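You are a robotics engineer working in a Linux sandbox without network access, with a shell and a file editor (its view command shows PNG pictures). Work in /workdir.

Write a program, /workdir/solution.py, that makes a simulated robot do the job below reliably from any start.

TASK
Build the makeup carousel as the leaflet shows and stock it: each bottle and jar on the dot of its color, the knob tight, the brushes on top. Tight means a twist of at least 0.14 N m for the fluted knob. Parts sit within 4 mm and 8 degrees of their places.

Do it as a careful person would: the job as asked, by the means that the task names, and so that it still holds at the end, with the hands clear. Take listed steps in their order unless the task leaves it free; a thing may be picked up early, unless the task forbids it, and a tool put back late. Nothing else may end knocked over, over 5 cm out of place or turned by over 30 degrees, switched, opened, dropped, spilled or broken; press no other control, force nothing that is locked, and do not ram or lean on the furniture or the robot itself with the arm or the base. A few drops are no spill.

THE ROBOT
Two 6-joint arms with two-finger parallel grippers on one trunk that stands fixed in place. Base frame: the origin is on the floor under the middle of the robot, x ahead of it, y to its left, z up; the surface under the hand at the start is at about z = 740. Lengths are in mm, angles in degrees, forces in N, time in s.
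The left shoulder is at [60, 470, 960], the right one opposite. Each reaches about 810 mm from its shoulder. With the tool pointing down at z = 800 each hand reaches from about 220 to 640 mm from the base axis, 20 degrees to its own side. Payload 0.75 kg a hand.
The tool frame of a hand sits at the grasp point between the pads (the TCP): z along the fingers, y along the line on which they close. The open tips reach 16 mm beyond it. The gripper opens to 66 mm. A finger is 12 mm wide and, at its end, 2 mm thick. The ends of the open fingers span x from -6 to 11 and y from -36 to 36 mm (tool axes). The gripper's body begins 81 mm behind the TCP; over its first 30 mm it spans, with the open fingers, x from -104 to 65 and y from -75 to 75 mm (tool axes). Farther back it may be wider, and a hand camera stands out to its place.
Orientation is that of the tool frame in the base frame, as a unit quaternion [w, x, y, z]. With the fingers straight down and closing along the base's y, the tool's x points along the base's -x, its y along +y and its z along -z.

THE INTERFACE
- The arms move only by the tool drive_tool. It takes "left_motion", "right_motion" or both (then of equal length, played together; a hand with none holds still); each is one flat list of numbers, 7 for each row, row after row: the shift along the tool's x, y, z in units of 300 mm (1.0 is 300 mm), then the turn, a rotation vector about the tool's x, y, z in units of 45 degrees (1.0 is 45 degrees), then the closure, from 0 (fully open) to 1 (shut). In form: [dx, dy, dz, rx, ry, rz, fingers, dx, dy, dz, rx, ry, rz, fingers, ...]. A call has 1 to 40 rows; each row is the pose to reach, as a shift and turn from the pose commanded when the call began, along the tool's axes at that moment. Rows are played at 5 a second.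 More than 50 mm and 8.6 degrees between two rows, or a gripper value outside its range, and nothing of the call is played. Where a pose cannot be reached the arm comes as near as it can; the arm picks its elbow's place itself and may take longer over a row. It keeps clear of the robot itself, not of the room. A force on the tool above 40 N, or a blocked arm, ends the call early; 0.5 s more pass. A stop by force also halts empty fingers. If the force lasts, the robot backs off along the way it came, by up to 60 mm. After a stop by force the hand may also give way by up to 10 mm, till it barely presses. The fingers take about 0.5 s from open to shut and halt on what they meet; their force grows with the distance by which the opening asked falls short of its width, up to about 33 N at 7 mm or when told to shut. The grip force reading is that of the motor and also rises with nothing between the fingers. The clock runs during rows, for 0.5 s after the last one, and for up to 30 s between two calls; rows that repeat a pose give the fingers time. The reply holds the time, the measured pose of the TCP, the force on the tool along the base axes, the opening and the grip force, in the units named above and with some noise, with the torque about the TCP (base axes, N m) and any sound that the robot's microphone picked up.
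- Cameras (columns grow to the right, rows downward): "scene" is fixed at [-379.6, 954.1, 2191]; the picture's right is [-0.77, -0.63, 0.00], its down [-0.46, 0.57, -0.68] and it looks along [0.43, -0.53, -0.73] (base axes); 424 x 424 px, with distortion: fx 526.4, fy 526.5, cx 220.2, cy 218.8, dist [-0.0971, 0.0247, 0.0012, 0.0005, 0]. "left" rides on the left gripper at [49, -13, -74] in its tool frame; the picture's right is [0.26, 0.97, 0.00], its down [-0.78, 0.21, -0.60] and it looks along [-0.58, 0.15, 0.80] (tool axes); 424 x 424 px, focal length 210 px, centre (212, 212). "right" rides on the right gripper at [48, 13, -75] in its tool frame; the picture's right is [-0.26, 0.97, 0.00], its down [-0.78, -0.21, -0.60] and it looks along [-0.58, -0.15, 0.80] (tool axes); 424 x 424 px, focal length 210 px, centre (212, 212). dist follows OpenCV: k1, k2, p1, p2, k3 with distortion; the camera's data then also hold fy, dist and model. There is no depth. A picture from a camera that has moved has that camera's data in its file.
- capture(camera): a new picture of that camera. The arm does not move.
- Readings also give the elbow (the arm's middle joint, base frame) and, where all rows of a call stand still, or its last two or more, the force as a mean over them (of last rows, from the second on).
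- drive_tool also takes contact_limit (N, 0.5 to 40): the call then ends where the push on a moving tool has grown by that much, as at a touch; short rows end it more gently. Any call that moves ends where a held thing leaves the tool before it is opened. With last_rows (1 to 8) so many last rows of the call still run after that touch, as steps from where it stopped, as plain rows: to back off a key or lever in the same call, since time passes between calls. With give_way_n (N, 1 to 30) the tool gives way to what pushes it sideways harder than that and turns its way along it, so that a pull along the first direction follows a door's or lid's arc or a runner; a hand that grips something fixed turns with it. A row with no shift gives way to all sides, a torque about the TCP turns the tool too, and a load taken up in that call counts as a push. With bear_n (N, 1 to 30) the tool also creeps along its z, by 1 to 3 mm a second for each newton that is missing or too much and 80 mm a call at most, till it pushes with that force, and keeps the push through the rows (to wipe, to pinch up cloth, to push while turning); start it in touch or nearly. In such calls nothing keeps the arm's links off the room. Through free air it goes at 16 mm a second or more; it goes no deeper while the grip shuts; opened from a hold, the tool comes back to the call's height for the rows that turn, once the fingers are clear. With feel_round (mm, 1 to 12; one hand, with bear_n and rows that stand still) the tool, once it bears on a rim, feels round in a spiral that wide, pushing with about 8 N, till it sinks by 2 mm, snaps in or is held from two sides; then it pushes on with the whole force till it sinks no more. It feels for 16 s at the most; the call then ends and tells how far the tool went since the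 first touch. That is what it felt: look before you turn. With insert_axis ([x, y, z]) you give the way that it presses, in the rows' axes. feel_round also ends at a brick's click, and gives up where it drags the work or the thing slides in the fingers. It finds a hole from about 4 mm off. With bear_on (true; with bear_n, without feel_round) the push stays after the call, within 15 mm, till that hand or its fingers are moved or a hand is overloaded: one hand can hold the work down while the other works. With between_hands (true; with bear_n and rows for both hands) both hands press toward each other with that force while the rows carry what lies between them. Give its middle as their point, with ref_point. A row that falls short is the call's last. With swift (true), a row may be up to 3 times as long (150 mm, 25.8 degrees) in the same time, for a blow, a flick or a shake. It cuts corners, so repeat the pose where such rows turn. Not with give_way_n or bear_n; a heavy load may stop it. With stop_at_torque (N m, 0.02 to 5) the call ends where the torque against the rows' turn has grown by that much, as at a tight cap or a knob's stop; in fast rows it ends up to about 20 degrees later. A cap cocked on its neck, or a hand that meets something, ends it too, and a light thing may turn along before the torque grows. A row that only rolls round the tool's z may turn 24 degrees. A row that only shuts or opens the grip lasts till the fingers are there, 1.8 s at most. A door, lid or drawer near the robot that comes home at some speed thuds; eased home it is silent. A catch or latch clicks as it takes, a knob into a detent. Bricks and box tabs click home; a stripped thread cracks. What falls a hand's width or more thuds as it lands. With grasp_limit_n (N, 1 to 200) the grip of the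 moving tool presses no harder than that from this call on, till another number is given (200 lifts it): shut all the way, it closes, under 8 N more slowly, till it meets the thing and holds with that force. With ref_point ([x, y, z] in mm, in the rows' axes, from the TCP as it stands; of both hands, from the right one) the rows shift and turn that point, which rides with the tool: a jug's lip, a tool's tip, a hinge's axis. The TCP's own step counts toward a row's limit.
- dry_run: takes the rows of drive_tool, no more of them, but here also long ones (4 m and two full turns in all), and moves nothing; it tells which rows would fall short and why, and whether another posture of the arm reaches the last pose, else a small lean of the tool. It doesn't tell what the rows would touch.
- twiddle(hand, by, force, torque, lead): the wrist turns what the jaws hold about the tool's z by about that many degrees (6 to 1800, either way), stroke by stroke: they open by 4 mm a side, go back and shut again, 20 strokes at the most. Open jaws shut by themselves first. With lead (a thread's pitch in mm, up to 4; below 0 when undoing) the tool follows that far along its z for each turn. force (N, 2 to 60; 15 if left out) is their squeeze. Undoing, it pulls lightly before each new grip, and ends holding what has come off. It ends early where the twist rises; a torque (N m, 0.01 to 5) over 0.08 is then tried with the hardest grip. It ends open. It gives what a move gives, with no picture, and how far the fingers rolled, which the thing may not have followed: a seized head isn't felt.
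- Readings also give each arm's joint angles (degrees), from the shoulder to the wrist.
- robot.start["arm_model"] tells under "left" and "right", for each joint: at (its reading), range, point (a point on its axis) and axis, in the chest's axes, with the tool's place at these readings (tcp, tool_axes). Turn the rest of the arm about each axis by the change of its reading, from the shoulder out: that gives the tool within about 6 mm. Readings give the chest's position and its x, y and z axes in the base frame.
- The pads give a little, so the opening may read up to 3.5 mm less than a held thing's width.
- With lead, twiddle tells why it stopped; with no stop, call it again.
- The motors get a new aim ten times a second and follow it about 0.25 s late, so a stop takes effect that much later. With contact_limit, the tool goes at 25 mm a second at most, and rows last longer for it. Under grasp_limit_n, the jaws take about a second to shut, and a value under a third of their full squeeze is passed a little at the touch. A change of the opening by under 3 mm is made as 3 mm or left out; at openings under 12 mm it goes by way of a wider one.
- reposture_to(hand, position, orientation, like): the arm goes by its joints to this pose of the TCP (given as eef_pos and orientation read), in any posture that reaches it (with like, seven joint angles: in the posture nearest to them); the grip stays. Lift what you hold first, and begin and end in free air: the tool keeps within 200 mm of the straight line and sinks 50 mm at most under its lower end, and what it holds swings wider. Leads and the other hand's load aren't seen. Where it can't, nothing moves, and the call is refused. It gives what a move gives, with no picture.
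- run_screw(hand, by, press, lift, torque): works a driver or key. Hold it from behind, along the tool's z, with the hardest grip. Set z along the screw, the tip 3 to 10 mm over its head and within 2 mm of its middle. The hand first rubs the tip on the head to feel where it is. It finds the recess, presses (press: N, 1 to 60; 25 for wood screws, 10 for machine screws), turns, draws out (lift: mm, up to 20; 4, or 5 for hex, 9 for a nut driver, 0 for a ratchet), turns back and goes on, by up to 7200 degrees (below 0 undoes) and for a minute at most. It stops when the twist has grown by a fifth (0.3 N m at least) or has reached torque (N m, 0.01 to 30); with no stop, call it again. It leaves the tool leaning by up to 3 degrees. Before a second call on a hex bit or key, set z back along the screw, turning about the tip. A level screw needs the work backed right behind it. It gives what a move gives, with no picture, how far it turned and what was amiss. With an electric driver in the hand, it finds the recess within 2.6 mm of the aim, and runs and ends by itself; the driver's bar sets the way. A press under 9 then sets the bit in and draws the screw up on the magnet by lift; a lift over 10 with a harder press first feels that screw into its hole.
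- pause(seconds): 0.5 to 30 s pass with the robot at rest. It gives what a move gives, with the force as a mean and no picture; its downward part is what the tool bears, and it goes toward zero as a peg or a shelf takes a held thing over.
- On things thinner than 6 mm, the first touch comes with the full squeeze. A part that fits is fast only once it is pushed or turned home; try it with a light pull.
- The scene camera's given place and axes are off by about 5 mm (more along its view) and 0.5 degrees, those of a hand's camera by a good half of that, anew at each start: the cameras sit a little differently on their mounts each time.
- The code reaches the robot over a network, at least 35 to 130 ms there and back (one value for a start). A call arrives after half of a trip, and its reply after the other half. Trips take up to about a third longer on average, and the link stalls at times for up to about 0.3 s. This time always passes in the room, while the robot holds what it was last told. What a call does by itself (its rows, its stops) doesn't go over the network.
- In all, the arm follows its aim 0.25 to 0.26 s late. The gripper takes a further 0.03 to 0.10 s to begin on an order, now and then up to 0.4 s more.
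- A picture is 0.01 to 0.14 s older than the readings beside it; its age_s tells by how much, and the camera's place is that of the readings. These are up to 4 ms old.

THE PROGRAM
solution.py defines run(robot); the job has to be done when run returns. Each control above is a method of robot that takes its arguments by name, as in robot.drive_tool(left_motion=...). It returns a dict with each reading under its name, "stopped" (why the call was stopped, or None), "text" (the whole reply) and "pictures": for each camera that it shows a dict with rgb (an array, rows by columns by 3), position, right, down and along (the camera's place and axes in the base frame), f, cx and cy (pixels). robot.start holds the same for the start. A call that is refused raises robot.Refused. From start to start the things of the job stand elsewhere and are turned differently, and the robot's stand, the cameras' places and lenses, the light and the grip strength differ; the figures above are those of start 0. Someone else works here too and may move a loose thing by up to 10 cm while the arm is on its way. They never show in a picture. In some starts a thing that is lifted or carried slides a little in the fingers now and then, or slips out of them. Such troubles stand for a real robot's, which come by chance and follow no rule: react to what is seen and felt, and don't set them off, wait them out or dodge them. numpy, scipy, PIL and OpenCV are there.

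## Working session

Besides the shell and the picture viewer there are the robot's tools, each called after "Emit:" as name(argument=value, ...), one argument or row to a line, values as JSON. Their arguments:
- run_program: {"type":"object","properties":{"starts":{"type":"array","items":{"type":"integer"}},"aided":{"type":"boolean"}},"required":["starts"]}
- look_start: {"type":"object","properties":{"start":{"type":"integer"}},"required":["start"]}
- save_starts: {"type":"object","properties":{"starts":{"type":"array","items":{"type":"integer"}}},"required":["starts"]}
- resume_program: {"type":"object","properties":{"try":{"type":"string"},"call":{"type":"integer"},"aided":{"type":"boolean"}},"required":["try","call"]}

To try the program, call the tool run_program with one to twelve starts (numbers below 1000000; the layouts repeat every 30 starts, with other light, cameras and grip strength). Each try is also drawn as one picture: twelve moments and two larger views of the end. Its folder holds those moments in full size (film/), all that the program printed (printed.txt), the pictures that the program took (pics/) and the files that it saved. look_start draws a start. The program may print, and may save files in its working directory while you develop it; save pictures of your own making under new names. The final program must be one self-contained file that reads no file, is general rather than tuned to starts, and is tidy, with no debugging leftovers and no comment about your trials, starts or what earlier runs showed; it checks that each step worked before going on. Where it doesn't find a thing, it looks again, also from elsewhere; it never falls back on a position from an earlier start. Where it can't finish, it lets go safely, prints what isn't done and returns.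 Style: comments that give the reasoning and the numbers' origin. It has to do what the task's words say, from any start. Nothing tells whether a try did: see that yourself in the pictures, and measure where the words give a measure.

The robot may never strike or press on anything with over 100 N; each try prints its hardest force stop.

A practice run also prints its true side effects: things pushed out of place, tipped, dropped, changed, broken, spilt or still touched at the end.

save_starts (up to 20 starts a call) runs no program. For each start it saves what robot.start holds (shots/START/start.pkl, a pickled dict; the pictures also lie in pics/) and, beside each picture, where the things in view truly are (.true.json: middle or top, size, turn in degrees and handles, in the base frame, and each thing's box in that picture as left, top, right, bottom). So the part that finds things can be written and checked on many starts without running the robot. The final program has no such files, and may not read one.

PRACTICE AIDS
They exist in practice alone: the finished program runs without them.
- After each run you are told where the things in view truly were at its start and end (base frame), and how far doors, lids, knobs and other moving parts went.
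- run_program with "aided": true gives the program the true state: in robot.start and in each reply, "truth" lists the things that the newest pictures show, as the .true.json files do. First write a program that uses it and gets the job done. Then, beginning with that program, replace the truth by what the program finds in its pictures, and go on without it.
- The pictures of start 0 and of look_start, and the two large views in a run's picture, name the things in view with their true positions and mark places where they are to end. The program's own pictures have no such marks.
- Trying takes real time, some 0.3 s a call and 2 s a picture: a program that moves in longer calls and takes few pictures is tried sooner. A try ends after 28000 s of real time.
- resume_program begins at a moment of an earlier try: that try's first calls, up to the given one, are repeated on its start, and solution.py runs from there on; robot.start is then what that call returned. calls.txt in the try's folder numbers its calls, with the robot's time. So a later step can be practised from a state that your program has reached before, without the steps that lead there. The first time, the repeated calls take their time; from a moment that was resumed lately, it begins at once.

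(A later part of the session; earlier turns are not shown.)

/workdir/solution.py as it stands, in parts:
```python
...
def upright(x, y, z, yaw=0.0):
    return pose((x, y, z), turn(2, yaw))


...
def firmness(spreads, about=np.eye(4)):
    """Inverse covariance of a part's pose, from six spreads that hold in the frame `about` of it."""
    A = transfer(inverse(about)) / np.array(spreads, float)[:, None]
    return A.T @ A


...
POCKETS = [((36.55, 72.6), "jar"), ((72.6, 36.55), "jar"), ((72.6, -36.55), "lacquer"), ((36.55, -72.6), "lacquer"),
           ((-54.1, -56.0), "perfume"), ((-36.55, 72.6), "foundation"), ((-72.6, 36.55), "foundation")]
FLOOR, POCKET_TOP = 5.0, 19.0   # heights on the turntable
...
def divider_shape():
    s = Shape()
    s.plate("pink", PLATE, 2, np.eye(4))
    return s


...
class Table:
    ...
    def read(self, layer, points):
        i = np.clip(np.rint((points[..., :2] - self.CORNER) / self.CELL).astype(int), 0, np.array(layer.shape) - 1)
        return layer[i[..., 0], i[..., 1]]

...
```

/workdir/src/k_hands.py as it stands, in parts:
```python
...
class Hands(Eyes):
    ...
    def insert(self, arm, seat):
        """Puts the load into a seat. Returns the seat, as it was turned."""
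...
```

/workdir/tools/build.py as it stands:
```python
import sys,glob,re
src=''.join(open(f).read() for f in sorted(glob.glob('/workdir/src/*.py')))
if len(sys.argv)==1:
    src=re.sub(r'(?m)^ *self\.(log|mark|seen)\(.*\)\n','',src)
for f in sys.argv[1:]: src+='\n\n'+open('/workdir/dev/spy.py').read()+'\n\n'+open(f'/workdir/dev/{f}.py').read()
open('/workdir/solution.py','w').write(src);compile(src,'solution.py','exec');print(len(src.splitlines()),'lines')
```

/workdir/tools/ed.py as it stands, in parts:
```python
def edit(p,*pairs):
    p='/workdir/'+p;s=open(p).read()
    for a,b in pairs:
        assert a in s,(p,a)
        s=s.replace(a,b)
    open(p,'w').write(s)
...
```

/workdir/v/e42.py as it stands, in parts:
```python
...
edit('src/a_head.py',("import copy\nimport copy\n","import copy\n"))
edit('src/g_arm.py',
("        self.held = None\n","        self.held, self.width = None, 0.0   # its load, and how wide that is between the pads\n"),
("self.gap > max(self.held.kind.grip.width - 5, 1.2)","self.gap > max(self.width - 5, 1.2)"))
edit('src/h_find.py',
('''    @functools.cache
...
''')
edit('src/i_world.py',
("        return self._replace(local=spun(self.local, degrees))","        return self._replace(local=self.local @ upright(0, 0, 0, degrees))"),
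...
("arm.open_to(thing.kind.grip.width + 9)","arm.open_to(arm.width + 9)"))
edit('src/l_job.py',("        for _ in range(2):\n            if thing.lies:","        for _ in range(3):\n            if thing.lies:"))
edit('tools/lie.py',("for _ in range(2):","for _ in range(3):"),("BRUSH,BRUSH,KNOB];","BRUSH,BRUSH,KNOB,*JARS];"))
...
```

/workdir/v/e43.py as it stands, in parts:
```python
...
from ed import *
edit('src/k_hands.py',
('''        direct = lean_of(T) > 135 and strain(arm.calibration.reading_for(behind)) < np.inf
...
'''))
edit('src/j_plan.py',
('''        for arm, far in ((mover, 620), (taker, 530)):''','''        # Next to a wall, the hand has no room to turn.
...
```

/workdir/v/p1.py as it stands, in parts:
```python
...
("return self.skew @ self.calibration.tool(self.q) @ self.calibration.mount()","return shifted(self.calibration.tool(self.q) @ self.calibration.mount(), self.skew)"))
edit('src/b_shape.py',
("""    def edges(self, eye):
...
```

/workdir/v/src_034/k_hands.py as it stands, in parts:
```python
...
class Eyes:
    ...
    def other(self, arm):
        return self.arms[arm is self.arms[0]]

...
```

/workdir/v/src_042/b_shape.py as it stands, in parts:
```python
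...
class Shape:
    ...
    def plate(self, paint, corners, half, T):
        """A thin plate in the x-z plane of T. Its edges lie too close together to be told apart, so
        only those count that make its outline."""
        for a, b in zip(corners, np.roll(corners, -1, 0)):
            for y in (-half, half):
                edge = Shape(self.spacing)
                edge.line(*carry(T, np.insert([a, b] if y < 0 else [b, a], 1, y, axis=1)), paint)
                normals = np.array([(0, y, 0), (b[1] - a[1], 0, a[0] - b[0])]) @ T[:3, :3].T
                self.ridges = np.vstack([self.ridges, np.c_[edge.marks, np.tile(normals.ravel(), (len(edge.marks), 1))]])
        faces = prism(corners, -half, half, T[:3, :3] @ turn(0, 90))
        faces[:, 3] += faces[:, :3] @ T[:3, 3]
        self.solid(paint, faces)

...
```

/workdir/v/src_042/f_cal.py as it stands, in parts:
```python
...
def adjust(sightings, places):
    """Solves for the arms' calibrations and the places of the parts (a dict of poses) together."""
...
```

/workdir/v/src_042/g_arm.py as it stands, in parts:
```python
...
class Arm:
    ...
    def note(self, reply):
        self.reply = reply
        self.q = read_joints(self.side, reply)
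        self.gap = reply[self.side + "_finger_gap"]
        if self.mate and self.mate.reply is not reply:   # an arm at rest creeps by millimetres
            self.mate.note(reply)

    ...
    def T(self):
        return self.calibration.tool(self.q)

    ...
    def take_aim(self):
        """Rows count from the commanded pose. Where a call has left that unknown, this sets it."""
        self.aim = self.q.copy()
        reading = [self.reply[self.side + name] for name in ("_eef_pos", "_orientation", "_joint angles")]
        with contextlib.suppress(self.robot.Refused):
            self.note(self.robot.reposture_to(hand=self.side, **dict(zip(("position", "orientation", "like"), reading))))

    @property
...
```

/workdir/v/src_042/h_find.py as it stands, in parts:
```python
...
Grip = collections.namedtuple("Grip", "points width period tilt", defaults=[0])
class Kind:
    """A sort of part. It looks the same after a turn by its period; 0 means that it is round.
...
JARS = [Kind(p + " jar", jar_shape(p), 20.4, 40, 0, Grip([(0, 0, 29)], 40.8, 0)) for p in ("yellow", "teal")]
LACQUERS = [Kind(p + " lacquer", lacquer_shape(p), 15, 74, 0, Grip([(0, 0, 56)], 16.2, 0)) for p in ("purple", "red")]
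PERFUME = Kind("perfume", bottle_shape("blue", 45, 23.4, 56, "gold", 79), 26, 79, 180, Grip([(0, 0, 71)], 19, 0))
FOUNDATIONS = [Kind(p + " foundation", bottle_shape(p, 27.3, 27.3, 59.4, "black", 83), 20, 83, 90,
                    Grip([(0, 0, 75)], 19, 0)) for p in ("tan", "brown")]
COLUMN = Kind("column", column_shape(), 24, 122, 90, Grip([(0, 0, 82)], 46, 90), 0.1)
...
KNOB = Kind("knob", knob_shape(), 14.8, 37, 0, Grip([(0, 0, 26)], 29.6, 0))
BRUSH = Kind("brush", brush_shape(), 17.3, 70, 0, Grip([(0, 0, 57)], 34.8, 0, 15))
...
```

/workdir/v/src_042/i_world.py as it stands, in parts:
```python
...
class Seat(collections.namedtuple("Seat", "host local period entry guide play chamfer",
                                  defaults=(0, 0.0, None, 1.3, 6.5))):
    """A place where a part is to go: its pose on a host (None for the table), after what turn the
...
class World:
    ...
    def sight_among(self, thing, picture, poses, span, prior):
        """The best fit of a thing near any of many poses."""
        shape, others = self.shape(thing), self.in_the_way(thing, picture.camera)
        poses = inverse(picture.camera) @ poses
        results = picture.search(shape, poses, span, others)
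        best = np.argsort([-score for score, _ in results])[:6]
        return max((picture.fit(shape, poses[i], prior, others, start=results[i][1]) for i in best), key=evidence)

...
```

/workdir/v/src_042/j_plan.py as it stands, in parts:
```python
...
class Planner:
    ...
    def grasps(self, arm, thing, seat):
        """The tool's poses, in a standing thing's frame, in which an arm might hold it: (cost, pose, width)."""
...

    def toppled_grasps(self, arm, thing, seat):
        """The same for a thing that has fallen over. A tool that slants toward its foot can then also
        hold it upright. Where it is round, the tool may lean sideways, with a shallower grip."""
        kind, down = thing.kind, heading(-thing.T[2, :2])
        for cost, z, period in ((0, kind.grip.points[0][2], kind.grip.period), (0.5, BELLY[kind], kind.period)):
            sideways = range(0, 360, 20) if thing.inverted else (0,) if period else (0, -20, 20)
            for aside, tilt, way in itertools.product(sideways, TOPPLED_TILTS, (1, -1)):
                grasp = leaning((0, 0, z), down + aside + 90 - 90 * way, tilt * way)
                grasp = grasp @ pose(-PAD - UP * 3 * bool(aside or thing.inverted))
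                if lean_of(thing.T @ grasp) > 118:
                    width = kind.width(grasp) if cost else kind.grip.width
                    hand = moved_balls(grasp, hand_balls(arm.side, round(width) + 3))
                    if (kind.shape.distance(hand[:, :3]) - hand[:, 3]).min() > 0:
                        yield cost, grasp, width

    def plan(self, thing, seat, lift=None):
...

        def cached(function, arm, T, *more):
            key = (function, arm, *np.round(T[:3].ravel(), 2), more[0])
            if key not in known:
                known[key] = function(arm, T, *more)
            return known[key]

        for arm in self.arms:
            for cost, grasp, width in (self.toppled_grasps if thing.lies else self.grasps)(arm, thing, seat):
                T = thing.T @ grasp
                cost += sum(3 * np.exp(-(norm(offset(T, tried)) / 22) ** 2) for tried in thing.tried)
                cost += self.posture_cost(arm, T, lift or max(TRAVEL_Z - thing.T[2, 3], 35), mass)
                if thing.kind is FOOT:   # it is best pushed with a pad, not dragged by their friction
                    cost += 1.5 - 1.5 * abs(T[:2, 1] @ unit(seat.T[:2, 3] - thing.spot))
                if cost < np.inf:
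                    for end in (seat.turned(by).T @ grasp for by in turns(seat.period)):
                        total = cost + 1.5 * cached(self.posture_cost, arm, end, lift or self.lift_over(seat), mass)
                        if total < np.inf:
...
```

```bash
cd /workdir; cat src/d_view.py src/e_kin.py src/f_cal.py; cat dev/spy.py dev/full.py dev/slip.py
```

```text
# ------------------------------------------------------------------------------ pictures

FAINTEST_EDGE = 4.0   # grey levels a pixel: about twice what the grain makes
EDGE_NOISE = 0.8      # px; neighbouring points err together, so more than one point's scatter

# Each paint's log(R/G), log(B/G) and log brightness, less those of the table top, which takes
# out a camera's cast and exposure.
GREY = np.array([0.09, 0.11])
PAINTS = {"table": (0, 0, -0.05), "white": (0.09, 0.11, 0.1), "steel": (0.09, 0.12, 0.1), "black": (0.09, 0.08, -1.2),
          "gold": (0.29, -0.33, -0.1), "pink": (0.37, 0.16, 0), "rack": (0.17, 0.14, -0.2),
          "red": (0.95, 0.12, -0.6), "purple": (0.37, 0.68, -0.45), "yellow": (0.21, -0.6, -0.4),
          "teal": (-0.52, 0.04, -0.55), "blue": (-0.25, 0.41, -0.15), "tan": (0.27, -0.145, -0.1),
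          "brown": (0.43, -0.23, -0.7), "bristle": (0.38, -0.08, -0.4)}

# A fitted pose, its inverse covariance, the share of the visible outline that lies on edges,
# and the share of the outline that is visible.
Fit = collections.namedtuple("Fit", "T info match visible")


def evidence(fit):
    """How much speaks for a fit. About a quarter of any outline finds edges by chance."""
    return fit.visible * (fit.match - 0.25)


def tint(rgb):
    logs = np.log(np.asarray(rgb, np.float32) + 4)
    return np.stack([logs[..., 0] - logs[..., 1], logs[..., 2] - logs[..., 1], logs.mean(-1)], -1)


def likeness(tints, paint):
    """From 0 to 1, how well tints (relative to the table's) go with a paint."""
    if paint == "ground":   # the table, or the robot's black plate behind it
        return np.maximum(likeness(tints, "table"), 0.6 * likeness(tints, "black"))
    ideal = np.array(PAINTS[paint], np.float32)
    off = tints - ideal
    if paint == "black":
        return np.clip((-0.5 - tints[..., 2]) / 0.4, 0, 1) * (np.abs(off[..., :2]).max(-1) < 0.25)
    # Gloss, shade and blur change a paint's saturation and brightness much more than its hue.
    depth = norm(ideal[:2] - GREY)
    x, y = unit(ideal[:2] - GREY) if depth > 0.05 else (1, 0)
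    miss = (((off[..., 0] * x + off[..., 1] * y) / (0.04 + 0.45 * depth ** 1.5)) ** 2
            + ((off[..., 1] * x - off[..., 0] * y) / (0.04 + 0.07 * depth)) ** 2 + (off[..., 2] / 0.6) ** 2)
    return 1 / (1 + (miss / 2) ** 2)


class Picture:
    """One picture of a hand camera, with the arm's calibration and its joint readings then."""

    def __init__(self, data, calibration, q):
        self.data, self.calibration, self.q = data, calibration, q
        self.skew = np.zeros(3)   # a correction of the camera's place
        self.focal = data["f"]
        # The given centre counts from the picture's corner, arrays from the first pixel's middle.
        self.centre = np.array([data["cx"], data["cy"]]) - 0.5
        self.smooth = self.blurred(0.6)
        self.open = np.ones(self.smooth.shape[:2], bool)

    def blurred(self, by):
        return cv2.GaussianBlur(np.asarray(self.data["rgb"], np.float32), (0, 0), by)

    @property
    def camera(self):
        return shifted(self.calibration.tool(self.q) @ self.calibration.mount(), self.skew)

    def slopes(self):
        soft = self.blurred(1.0)
        return (np.stack([cv2.Sobel(soft, -1, 1, 0), cv2.Sobel(soft, -1, 0, 1)], -1) / 8).astype(np.float16)

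    def tints(self):
        soft = self.blurred(1.0)
        tints = tint(soft)
        red, blue = tints[..., 0], tints[..., 1]
        green = self.open & (np.abs(red + blue + 0.25) < 0.12) & (np.abs(red - blue - 0.08) < 0.32)
        tints -= np.median(tints[green], 0) if green.sum() > 500 else np.float32((-0.04, -0.2, 4.85))
        # An overexposed pixel has lost the camera's cast along with its colour.
        tints[(soft.min(-1) > 215) & (soft.max(-1) > 243)] = PAINTS["white"]
        return tints

    def clear_of(self, bodies):
        """The pixels that show none of some convex bodies, given by points in the camera's frame."""
        covered = np.zeros(self.open.shape, np.uint8)
        for points in bodies:
            cv2.fillConvexPoly(covered, cv2.convexHull(np.rint(self.project(points)).astype(np.int32)), 1)
        return cv2.dilate(covered, np.ones((5, 5), np.uint8)) == 0

    def cover_fingers(self, gap):
        self.open = self.clear_of(carry(inverse(self.calibration.mount()), corners) for corners in fingers(gap))
        self.open[-42:] = False   # the gripper's rail

    def without(self, things):
        """A copy that leaves out what these things account for."""
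        bodies = [carry(inverse(self.camera) @ t.T, t.kind.balls[:, :3]) for t in things]
        rest = copy.copy(self)
        rest.tints, rest.slopes = self.tints, self.slopes
        rest.open = self.open & self.clear_of(points for points in bodies if points[:, 2].min() > 20)
        return rest

    def project(self, points):
        return points[..., :2] / np.maximum(points[..., 2:], 1.0) * self.focal + self.centre

    def rays(self, pixels):
        flat = (np.asarray(pixels, float) - self.centre) / self.focal
        return np.concatenate([flat, np.ones_like(flat[..., :1])], -1)

    def shows(self, pixels):
        i = np.rint(pixels).astype(int)
        size = np.array(self.open.shape[::-1])
        inside = ((i >= 3) & (i < size - 3)).all(-1)
        i = np.clip(i, 0, size - 1)
        return inside & self.open[i[..., 1], i[..., 0]]

    def sample(self, pixels):
        pixels = pixels.astype(np.float32)
        return cv2.remap(self.smooth, pixels[..., 0], pixels[..., 1], cv2.INTER_CUBIC, borderMode=cv2.BORDER_REPLICATE)

    def outline(self, marks, T):
        """Pixels and inward normals of edge points of a part at T (in the camera's frame)."""
        points = carry(T, marks[:, :3])
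        pixels = self.project(points)
        run = self.project(points + marks[:, 3:6] @ T[:3, :3].T) - pixels
        return pixels, unit(run)[:, ::-1] * (1, -1), np.linalg.norm(run, axis=1) * points[:, 2] / self.focal

    def visible(self, shape, T, others=(), most=4000):
        """Which of a shape's edge points this picture shows; others are (shape, pose) in the way."""
        eye = inverse(T)[:3, 3]
        marks = shape.edges(eye)
        marks = marks[::1 + len(marks) // most]
        pixels, _, length = self.outline(marks, T)
        seen = self.shows(pixels) & (length > 0.12) & (carry(T, marks[:, :3])[:, 2] > 15)
        for other, where in [(shape, T), *others]:
            i = np.flatnonzero(seen)
            back = inverse(where)
            seen[i] = ~other.hides(carry(back @ T, marks[i, :3]), back[:3, 3])
        return marks, seen

    def edge_strength(self, pixels, normals, cues, steps):
        """Colour slope across each edge at the given steps along its normal."""
        along = normals[:, ::-1] * (1, -1)
        grid = pixels[:, None] + np.r_[steps[0] - 0.5, steps, steps[-1] + 0.5][:, None] * normals[:, None]
        colour = sum(self.sample(grid + k * along[:, None]) for k in (-1, 0, 1)) / 3
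        slope = colour[:, 2:] - colour[:, :-2]
        agrees = (slope * cues[:, None]).sum(-1) >= 0
        return np.linalg.norm(slope, axis=-1) * agrees

    def nearest_edges(self, pixels, normals, cues, reach):
        """How far along each normal the likeliest edge lies, and its strength (0 for none)."""
        steps = np.arange(-np.ceil(reach) - 0.5, np.ceil(reach) + 0.6, 0.5)
        s = self.edge_strength(pixels, normals, cues, steps)
        before, here, after = s[:, :-2], s[:, 1:-1], s[:, 2:]
        peak = (here >= before) & (here > after) & (here > FAINTEST_EDGE)
        merit = peak * np.sqrt(here) * np.exp(-0.5 * (steps[1:-1] / (0.6 * reach)) ** 2)
        row, k = np.arange(len(s)), merit.argmax(1)
        a, b, c = before[row, k], here[row, k], after[row, k]
        fine = np.clip(0.25 * (a - c) / np.minimum(a - 2 * b + c, -1e-6), -0.25, 0.25)
        return steps[1:-1][k] + fine, b * peak[row, k]

    def fit(self, shape, T, prior, others=(), reaches=(4, 3, 2.5, 2, 1.5, 1.5), start=None):
        """Slides a shape onto the picture's edges; prior is the firmness of the expected pose T."""
        expected, T = T, T if start is None else start
        for i, reach in enumerate(reaches):
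            if i % 3 == 0:
                marks, seen = self.visible(shape, T, others)
                marks = marks[seen]
            if len(marks) < 12:
                return Fit(T, np.zeros((6, 6)), 0.0, 0.0)
            pixels, normals, _ = self.outline(marks, T)
            points = carry(T, marks[:, :3])
            # Close up, the shapes' own errors of about 0.6 mm are more than a pixel.
            slack = np.clip(0.6 * self.focal / points[:, 2], 0.9, 1.8)
            reach = max(reach, np.median(slack) + 0.6)
            gaps, strength = self.nearest_edges(pixels, normals, marks[:, 6:], reach)
            pull = np.c_[normals, -(normals * points[:, :2]).sum(1) / points[:, 2]] * self.focal / points[:, 2:]
            pull = pull @ T[:3, :3]
            J = np.c_[pull, np.radians(np.cross(marks[:, :3], pull))]
            step, back = np.zeros(6), offset(T, expected)
            for _ in range(3):
                miss = gaps - J @ step
                weight = np.minimum(strength / 15, 1) / (1 + (miss * 4 / reach) ** 2) / EDGE_NOISE ** 2
                info = J.T @ (J * weight[:, None])
                step = np.linalg.solve(info + prior, J.T @ (weight * gaps) + prior @ back)
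            T = T @ nudge(step)
        return Fit(T, info, float(np.mean((strength > 0) & (np.abs(miss) < slack))), len(marks) / len(seen))

    def search(self, shape, guesses, span, others=()):
        """Slides each guess by up to span pixels onto the most edges. Returns (score, pose) of each."""
        results = []
        for T in guesses:
            marks, seen = self.visible(shape, T, others, most=400)
            marks = marks[seen]
            if len(marks) < 12:
                results.append((0.0, T))
                continue
            pixels, normals, _ = self.outline(marks, T)
            grid = np.rint(pixels).astype(int)[:, :, None] + np.arange(-span, span + 1)
            grid = np.clip(grid, 0, len(self.open) - 1)
            slope = np.einsum("nvuck,nk->nvuc", self.slopes[grid[:, 1, :, None], grid[:, 0, None, :]], normals)
            agrees = np.einsum("nvuc,nc->nvu", slope, marks[:, 6:]) >= 0
            score = (np.minimum(np.linalg.norm(slope, axis=-1), 12) * agrees).mean(0)
            v, u = np.unravel_index(score.argmax(), score.shape)
            results.append((score.max(), self.slid(T, pixels.mean(0), (u - span, v - span))))
        return results

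    def paint_match(self, shape, T, height):
        """From 0 to 1, how well the colours along a solid part's axis go with its paints."""
        points = np.outer(np.linspace(0.1, 0.95, 18) * height, UP)
        pixels = np.rint(self.project(carry(T, points))).astype(int)
        paints = [shape.solids[k][0] for k in shape.cast(points, inverse(T)[:3, 3])[0]]
        alike = [likeness(self.tints[v, u], paint) for (u, v), paint in zip(pixels, paints)
                 if paint and self.shows(np.array([u, v]))]
        return np.mean(alike or [0.85])   # with no paint in sight, what a true match mostly gets

    def slid(self, T, pixel, by):
        """The pose T, swung about the camera so that its picture moves by so many pixels."""
        swing = np.cross(unit(self.rays(pixel)), unit(self.rays(np.add(pixel, by))))
        return nudge(np.r_[0, 0, 0, np.degrees(swing)]) @ T

# ---------------------------------------------------------------------------- kinematics

# Link sizes as robot.start["arm_model"] gives them. Joints are counted as on the right arm;
# the left one's waist and rolls run the other way.
SHOULDER = {"left": np.array([60.0, 470.0, 960.0]), "right": np.array([60.0, -470.0, 960.0])}
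MIRROR = {"left": -1, "right": 1}
UPPER_ARM, FOREARM, HAND = np.array([59.55, 0.0, 300.0]), 300.0, 199.8
CRANK = np.degrees(np.arctan2(UPPER_ARM[0], UPPER_ARM[2]))
POINTING_DOWN = np.diag([-1.0, 1.0, -1.0])


def chain(side, q):
    """The tool's pose for six joint angles, and a point and the axis of each joint."""
    waist = turn(2, q[0])
    upper = waist @ turn(1, q[1])
    fore = upper @ turn(1, q[2])
    rolled = fore @ turn(2, q[3])
    R = rolled @ turn(1, q[4]) @ turn(2, q[5])
    shoulder = SHOULDER[side]
    elbow = shoulder + upper @ UPPER_ARM
    wrist = elbow + fore[:, 2] * FOREARM
    return (pose(wrist + R[:, 2] * HAND, R), np.array([shoulder, shoulder, elbow, wrist, wrist, wrist]),
            np.array([UP, waist[:, 1], waist[:, 1], fore[:, 2], rolled[:, 1], R[:, 2]]))


def jacobian(side, q):
    """Shift and turn of the tool, in its own axes, for a degree of each joint."""
    T, points, axes = chain(side, q)
    R = T[:3, :3]
    return np.hstack([np.radians(np.cross(axes, T[:3, 3] - points)) @ R, axes @ R]).T


def solve_joints(side, T):
    """Joint angles (elbow up, wrist bent forward) for a tool pose, or None beyond the reach."""
    wrist = T[:3, 3] - T[:3, 2] * HAND - SHOULDER[side]
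    upper = norm(UPPER_ARM)
    cosine = (wrist @ wrist - upper ** 2 - FOREARM ** 2) / (2 * upper * FOREARM)
    if abs(cosine) > 1:
        return None
    bend = np.arccos(cosine)
    rise = np.arctan2(norm(wrist[:2]), wrist[2]) - np.arctan2(FOREARM * np.sin(bend), upper + FOREARM * cosine)
    q = [heading(wrist), np.degrees(rise) - CRANK, np.degrees(bend) + CRANK]
    M = (turn(2, q[0]) @ turn(1, q[1] + q[2])).T @ T[:3, :3]
    return np.array(q + [heading(M[:2, 2]), lean_of(M), heading((-M[2, 0], M[2, 1]))])


def strain(q):
    """How awkward a posture is: 0 well inside the joints' ranges, infinite outside them."""
    if q is None:
        return np.inf
    # The limits keep some degrees for corrections, and keep off the straight elbow and wrist.
    room = np.minimum(q - (-100, -95, 27, -100, 8, -160), (130, 69.2, 165, 100, 120, 160) - q)
    return np.inf if room.min() < 0 else float((np.clip(1 - room / (10, 11, 30, 60, 30, 30), 0, 1) ** 2).sum())


def read_joints(side, reply):
    """Joint angles from a reply: those given to 0.1 degrees, sharpened by the tool's pose."""
    s = MIRROR[side]
    q = np.array(reply[side + "_joint angles"])[[0, 1, 3, 4, 5, 6]] * (s, 1, 1, s, 1, s)
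    w, x, y, z = reply[side + "_orientation"]
    T = pose(reply[side + "_eef_pos"], Rotation.from_quat([x, y, z, w]).as_matrix())
    weight = 1 / np.array([0.1, 0.1, 0.1, 0.06, 0.06, 0.06])
    A = np.vstack([jacobian(side, q) * weight[:, None], np.eye(6) / 0.04])
    b = np.r_[offset(chain(side, q)[0], T) * weight, np.zeros(6)]
    return q + np.linalg.lstsq(A, b, rcond=None)[0]


def gravity_load(side, q, mass=0.0):
    """Rough torque (N m) of the links' weight, and of a held mass (kg), on each joint."""
    T, points, axes = chain(side, q)
    weights = [(1, 0.8, 0.35 * points[1] + 0.65 * points[2]), (2, 0.75, (points[2] + points[3]) / 2),
               (5, 0.8, carry(T, (-10, 0, -110))), (5, mass, T[:3, 3])]
    torque = np.zeros(6)
    for last, kilos, centre in weights:
        arm = centre - points[:last + 1]
        torque[:last + 1] += kilos * 9.81e-3 * (arm[:, 0] * axes[:last + 1, 1] - arm[:, 1] * axes[:last + 1, 0])
    return torque


def camera_mount(side):
    """A hand camera's nominal pose in the tool's frame."""
    s = MIRROR[side]
    along, right = unit((-0.5765, -0.1526 * s, 0.8027)), unit((-0.2555 * s, 0.9668, 0))
    right = unit(right - along * (right @ along))
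    return pose((48.22, 12.78 * s, -74.5), np.stack([right, np.cross(along, right), along], 1))


# --------------------------------------------------------------------------- calibration

class Calibration:
    """How an arm truly lies, given its readings.

    The values are six joint offsets, six flex rates (degrees per N m of weight) and the camera's
    displacement on its mount. Their spreads follow from the stated errors: some degrees at the
    fingertips, and a good half of 5 mm and 0.5 degrees for the mount.
    """
    SPREAD = np.array([1.5, 0.7, 1.0, 3.0, 1.5, 1.5, 1e-3, 0.04, 0.2, 0.3, 0.3, 1e-3, 4, 3, 5, 0.3, 0.3, 0.3])

    def __init__(self, side):
        self.side = side
        self.values = np.zeros(18)
        self.sag = 0.0   # how much lower the hand lies near the table than the values have it

    def true_joints(self, q):
        return q + self.values[:6] + self.values[6:12] * gravity_load(self.side, q)

    def tool(self, q):
        return raised(chain(self.side, self.true_joints(q))[0], -self.sag)

    def mount(self):
        return nudge(self.values[12:]) @ camera_mount(self.side)

    def reading_for(self, T):
        """The joint readings at which the tool truly lies at T, or None."""
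        q = solve_joints(self.side, raised(T, self.sag))
        if q is None:
            return None
        rough = q - self.values[:6]
        return rough - self.values[6:12] * gravity_load(self.side, rough)

    def sensitivity(self, q):
        """The camera's nudge, in the tool's frame, for a unit of each value."""
        J = jacobian(self.side, self.true_joints(q))
        return np.hstack([J, J * gravity_load(self.side, q), np.eye(6)])


# What a camera saw: the arm's calibration and joint readings, a key for the part (None for the
# arm's own fingers), and the part's fit in the camera's frame.
Sighting = collections.namedtuple("Sighting", "calibration q key fit")
ON_TABLE = (300, 300, 0.4, 0.2, 0.2, 60)   # spreads of a part that stands on the table


def adjust(sightings, places):
    """Solves for the arms' calibrations and the places of the parts (a dict of poses) together."""
    owners = list(dict.fromkeys(s.calibration for s in sightings))
    column = {c: 18 * i for i, c in enumerate(owners)}
    column.update({key: 18 * len(owners) + 6 * i for i, key in enumerate(places)})
    size = 18 * len(owners) + 6 * len(places)
    level = {key: upright(*T[:2, 3], T[2, 3], yaw_of(T)) for key, T in places.items()}
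    for tolerance in (1e3, 100, 30, 10, 10):
        H, g, misses = np.zeros((size, size)), np.zeros(size), []
        for c in owners:
            i = slice(column[c], column[c] + 18)
            H[i, i], g[i] = np.diag(c.SPREAD ** -2.0), -c.values / c.SPREAD ** 2
        for key, T in places.items():
            i = slice(column[key], column[key] + 6)
            H[i, i] = firmness(ON_TABLE)
            g[i] = H[i, i] @ offset(T, level[key])
        for c, q, key, fit in sightings:
            J = np.zeros((6, size))
            in_tool = np.eye(4) if key is None else inverse(c.tool(q)) @ places[key]
            if key is None:
                J[:, column[c] + 12:column[c] + 18] = -np.eye(6)
            else:
                J[:, column[c]:column[c] + 18] = -transfer(inverse(in_tool)) @ c.sensitivity(q)
                J[:, column[key]:column[key] + 6] = np.eye(6)
            # Even a perfect fit leaves the readings' noise, about 0.3 mm and 0.08 degrees, and
            # blur falsifies a part's size, and with it its distance and lean, a little.
            noise = np.linalg.inv(firmness((0.3, 0.3, 0.3, 0.08, 0.08, 0.08), inverse(fit.T)))
            if key is not None:
                ray = np.r_[0.015 * inverse(fit.T)[:3, 3], 0, 0, 0]
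                noise += np.outer(ray, ray) + np.diag([0, 0, 0, 0.3, 0.3, 0])
            info = np.linalg.solve(np.eye(6) + fit.info @ noise, fit.info)
            miss = offset(inverse(c.mount()) @ in_tool, fit.T)
            misses.append(miss @ info @ miss)
            info = info / (1 + misses[-1] / tolerance)
            H += J.T @ info @ J
            g += J.T @ info @ miss
        step = np.linalg.solve(H, g)
        for c in owners:
            c.values += step[column[c]:column[c] + 18]
        for key in places:
            places[key] = places[key] @ nudge(step[column[key]:column[key] + 6])
    return np.array(misses)

import pickle, time, io, os, sys
np.set_printoptions(linewidth=200,suppress=True,precision=2)
class Spy:
    def __init__(s,robot):
        s._r=robot;s.start=robot.start;s.Refused=robot.Refused;s.n=0;s.f=open('log.pkl','wb');s.put(('start',{},robot.start))
    def put(s,x): pickle.dump(x,s.f);s.f.flush()
    def __getattr__(s,name):
        f=getattr(s._r,name)
        def call(**kw):
            r=f(**kw);s.n+=1;s.put((name,kw,r));return r
        return call
def _kinds():
    return {('%s%d'%(k.name,k is EMPTY_RACK)):k for k in KIT+[DIVIDER,EMPTY_RACK]}
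def save_state(obj,robot):
    class P(pickle.Pickler):
        def persistent_id(s,o):
            if o is robot: return 'robot'
            if isinstance(o,Kind): return '%s%d'%(o.name,o is EMPTY_RACK)
            if isinstance(o,type) and globals().get(o.__name__) is o and o.__module__==Kind.__module__: return 'class '+o.__name__
    f=io.BytesIO();P(f).dump(obj);return f.getvalue()
def load_state(b,robot):
    class U(pickle.Unpickler):
        def persistent_load(s,k): return robot if k=='robot' else Job if k=='class Slippy' else globals()[k[6:]] if k.startswith('class ') else _kinds()[k]
    h=U(io.BytesIO(b)).load();h.arms[0].mate,h.arms[1].mate=h.arms[::-1]
    for t in h.world.things: t.tried=getattr(t,'tried',[])
    return h
def harness(robot,body):
    import builtins,traceback,resource
    robot=Spy(robot);t0=time.time();count=collections.Counter();out=open('log.txt','w');said=[]
    def log(*a): builtins.print(robot.n,*a,file=out,flush=True)
    def say(*a): log('SAY',*a);said.append(' '.join(map(str,(robot.n,*a))))
    globals()['print']=say
    Eyes.log=lambda s,*a:log(*a)
    def mark(s,k):
        count[k]+=1;k+=str(count[k]);robot.put({k:(robot.n,save_state(s,robot))})
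        log('MARK',k,round(time.time()-t0),round(time.process_time()),resource.getrusage(0).ru_maxrss//1000)
    Eyes.mark=mark
    def seen(s): robot.capture(camera='scene');s.mark('trouble')
    Eyes.seen=seen
    try: body(robot)
    except Exception as e: log(traceback.format_exc());said.append('END %r %s'%(e,[f.name for f in traceback.extract_tb(e.__traceback__)][2:]))
    builtins.print(*[s[:110] for s in said[-3:]],sep='\n')
def run(robot):
    def body(robot):
        job=Job(robot)
        for phase in (job.build,job.leave):
            try: phase()
            except Trouble as trouble: print("Giving up: %s."%trouble)
        print("Not done: "+"; ".join(job.undone()) if job.undone() else "The carousel is built and stocked.")
    harness(robot,body)
def run(robot):
    def body(robot):
        rs=np.random.RandomState(int(abs(np.asarray(robot.start['pictures']['scene']['rgb']).sum()))%10**6);done=set()
        class Slippy(Job):
            def pick(s,thing,plan):
                Job.pick(s,thing,plan);arm=plan.arm
                p={BRUSH:.2,DIVIDER:.25,KNOB:.4,COLUMN:.4,DECK:.3,FOOT:0}.get(thing.kind,.12)
                if thing not in done and rs.rand()<p:
                    done.add(thing);h=rs.uniform(10,40) if rs.rand()<.65 else rs.uniform(40,110)
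                    s.log('TEST drop',thing.name,round(h),round(180-lean_of(plan.grasp)))
                    T=arm.T;depth=thing.depth(T);arm.line(raised(T,h),20);arm.open_to(arm.gap+7);held,arm.held=arm.held,None
                    try: arm.line(raised(T,max(h+20,depth+12,85)),20)
                    finally: arm.held=held;arm.shut()
                    if not arm.grips: raise Trouble('the %s slipped out of the fingers'%thing.name)
        Slippy.__qualname__='Slippy';globals()['Slippy']=Slippy
        job=Slippy(robot)
        for phase in (job.build,job.leave):
            try: phase()
            except Trouble as trouble: print("Giving up: %s."%trouble)
        print("Not done: "+"; ".join(job.undone()) if job.undone() else "The carousel is built and stocked.")
    harness(robot,body)
```

```bash
cd /workdir; python3 tools/build.py; awk 'length>120{print FILENAME":"FNR": "length": "$0}' solution.py; python3 -m pyflakes solution.py 2>&1 | head; python3 - <<'E'
import ast,re,collections
s=open('/workdir/solution.py').read();t=ast.parse(s)
names=collections.Counter(re.findall(r'[A-Za-z_]\w*',re.sub(r'#.*','',s)))
for n in ast.walk(t):
    if isinstance(n,(ast.FunctionDef,ast.ClassDef)) and names[n.name]<2: print('unused',n.name)
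    if isinstance(n,ast.Name) and isinstance(n.ctx,ast.Store) and names[n.id]<2: print('unused var',n.id,n.lineno)
for f in ast.walk(t):
    if isinstance(f,ast.FunctionDef):
        st={x.id for x in ast.walk(f) if isinstance(x,ast.Name) and isinstance(x.ctx,ast.Store)}|{a.arg for a in f.args.args}
        ld={x.id for x in ast.walk(f) if isinstance(x,ast.Name) and isinstance(x.ctx,ast.Load)}
        u=st-ld-{'_','self'}
        if u: print(f.name,u)
E
grep -n "misses\|\.refine(" solution.py
```

```text
2615 lines
solution.py:169: 121:                 self.ridges = np.vstack([self.ridges, np.c_[edge.marks, np.tile(normals.ravel(), (len(edge.marks), 1))]])
solution.py:191: 121:         both.flanks = self.flanks + [(r0, z0 + height, r1, z1 + height, *rest) for r0, z0, r1, z1, *rest in other.flanks]
solution.py:971: 121:             self.note(self.robot.reposture_to(hand=self.side, **dict(zip(("position", "orientation", "like"), reading))))
solution.py:1204: 136: DIVIDER = Kind("divider", divider_shape(), 44, 100, 360, Grip([(-16, 0, 80), (-20, 0, 88), (-30, 0, 92)], 4, 180, 13), lead=(-44, 0, 0))
solution.py:1235: 126: BELLY = {PERFUME: 28, COLUMN: 45, KNOB: 10, BRUSH: 20, **dict.fromkeys(JARS + LACQUERS, 18), **dict.fromkeys(FOUNDATIONS, 25)}
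solution.py:2060: 129:                 best = self.world.sight_among(thing, picture, poses, 3, firmness(np.maximum(spreads, (4, 0, 4, 0, 5, 0)), about))
solution.py:2470: 121:                 seats[kind] = Seat(turntable, upright(*POCKETS[i][0], FLOOR), kind.period, POCKET_TOP - FLOOR, turntable)
python3.13: No module named pyflakes
toppled_grasps {'seat'}
835:        H, g, misses = np.zeros((size, size)), np.zeros(size), []
859:            misses.append(miss @ info @ miss)
860:            info = info / (1 + misses[-1] / tolerance)
868:    return np.array(misses)
1550:            misses = adjust(own_fingers + [s for s in sightings if s.fit.match > 0.55], places)
1553:        return misses
1944:            self.world.refine(pictures, own_fingers)
```

```bash
cd /workdir; python3 - <<'E'
import sys;sys.path.insert(0,'tools')
from ed import *
edit('src/b_shape.py',
("""                normals = np.array([(0, y, 0), (b[1] - a[1], 0, a[0] - b[0])]) @ T[:3, :3].T
                self.ridges = np.vstack([self.ridges, np.c_[edge.marks, np.tile(normals.ravel(), (len(edge.marks), 1))]])
""","""                normals = np.ravel(np.array([(0, y, 0), (b[1] - a[1], 0, a[0] - b[0])]) @ T[:3, :3].T)
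                self.ridges = np.vstack([self.ridges, np.c_[edge.marks, np.tile(normals, (len(edge.marks), 1))]])
"""),
("""        both.flanks = self.flanks + [(r0, z0 + height, r1, z1 + height, *rest) for r0, z0, r1, z1, *rest in other.flanks]
""","""        both.flanks = self.flanks + [(r0, z0 + height, r1, z1 + height, *rest)
                                     for r0, z0, r1, z1, *rest in other.flanks]
"""))
edit('src/g_arm.py',
("""        reading = [self.reply[self.side + name] for name in ("_eef_pos", "_orientation", "_joint angles")]
        with contextlib.suppress(self.robot.Refused):
            self.note(self.robot.reposture_to(hand=self.side, **dict(zip(("position", "orientation", "like"), reading))))
""","""        at, facing_to, joints = (self.reply[self.side + name] for name in ("_eef_pos", "_orientation", "_joint angles"))
        with contextlib.suppress(self.robot.Refused):
            self.note(self.robot.reposture_to(hand=self.side, position=at, orientation=facing_to, like=joints))
""".replace("at, facing_to, joints = (self.reply[self.side + name] for name in (\"_eef_pos\", \"_orientation\", \"_joint angles\"))","at, turned, joints = (self.reply[self.side + key] for key in (\"_eef_pos\", \"_orientation\", \"_joint angles\"))").replace("facing_to","turned")))
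edit('src/h_find.py',
("""DIVIDER = Kind("divider", divider_shape(), 44, 100, 360, Grip([(-16, 0, 80), (-20, 0, 88), (-30, 0, 92)], 4, 180, 13), lead=(-44, 0, 0))
""","""DIVIDER = Kind("divider", divider_shape(), 44, 100, 360, Grip([(-16, 0, 80), (-20, 0, 88), (-30, 0, 92)], 4, 180, 13),
               lead=(-44, 0, 0))
"""),
("""BELLY = {PERFUME: 28, COLUMN: 45, KNOB: 10, BRUSH: 20, **dict.fromkeys(JARS + LACQUERS, 18), **dict.fromkeys(FOUNDATIONS, 25)}
""","""BELLY = {PERFUME: 28, COLUMN: 45, KNOB: 10, BRUSH: 20,
         **dict.fromkeys(JARS + LACQUERS, 18), **dict.fromkeys(FOUNDATIONS, 25)}
"""))
edit('src/k_hands.py',
("""                best = self.world.sight_among(thing, picture, poses, 3, firmness(np.maximum(spreads, (4, 0, 4, 0, 5, 0)), about))
""","""                loose = firmness(np.maximum(spreads, (4, 0, 4, 0, 5, 0)), about)
                best = self.world.sight_among(thing, picture, poses, 3, loose)
"""))
edit('src/l_job.py',
("""                seats[kind] = Seat(turntable, upright(*POCKETS[i][0], FLOOR), kind.period, POCKET_TOP - FLOOR, turntable)
""","""                pocket = upright(*POCKETS[i][0], FLOOR)
                seats[kind] = Seat(turntable, pocket, kind.period, POCKET_TOP - FLOOR, turntable)
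"""))
edit('src/f_cal.py',
("        H, g, misses = np.zeros((size, size)), np.zeros(size), []\n","        H, g = np.zeros((size, size)), np.zeros(size)\n"),
("""            misses.append(miss @ info @ miss)
            info = info / (1 + misses[-1] / tolerance)
""","""            info = info / (1 + miss @ info @ miss / tolerance)   # a sighting that is far off counts for less
"""),
("    return np.array(misses)\n",""))
edit('src/i_world.py',("            misses = adjust(","            adjust("),("        return misses\n",""))
edit('src/j_plan.py',("def toppled_grasps(self, arm, thing, seat):","def toppled_grasps(self, arm, thing):"),
("""            for cost, grasp, width in (self.toppled_grasps if thing.lies else self.grasps)(arm, thing, seat):
""","""            for cost, grasp, width in self.toppled_grasps(arm, thing) if thing.lies else self.grasps(arm, thing, seat):
"""))
E
python3 tools/build.py; awk 'length>120{print FILENAME":"FNR": "length": "$0}' solution.py; sed -n 965,975p solution.py; grep -n "toppled_grasps" tools/*.py; cd tools; timeout 500 python3 dry.py 3 2>&1 | tail -5
```

```text
2617 lines
    def take_aim(self):
        """Rows count from the commanded pose. Where a call has left that unknown, this sets it."""
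        self.aim = self.q.copy()
        at, turned, joints = (self.reply[self.side + key] for key in ("_eef_pos", "_orientation", "_joint angles"))
        with contextlib.suppress(self.robot.Refused):
            self.note(self.robot.reposture_to(hand=self.side, position=at, orientation=turned, like=joints))

    @property
    def grips(self):
        # The pads give by up to 3.5 mm, and by 1.3 mm on the thin dividers.
        return self.held is not None and self.gap > max(self.width - 5, 1.2)
3 [573, 522] >jar:r0 >jar:r0 >fou:r0 rin:r2 tur:l0 jar:r1 jar:r1 lac:r0 lac:r0 per:r0 fou:r0 fou:r0 col:l1 div:r3 [282 0.80] div:r3 [281 0.80] div:r1 [283 0.79] div:r0 [282 0.80] dec:r0 kno:r0 bru:l1 bru:l0 bru:l0 bru:l0 3295 35  
```

```bash
cd /workdir; cp -r src v/src_043; python3 tools/build.py full; df -h /workdir | tail -1; du -sh runs; ls runs | tail -3
```

```text
2696 lines
/dev/vda        252G   17G   65G  21% /
15G	runs
042_start52
042_start57
042_start58
```

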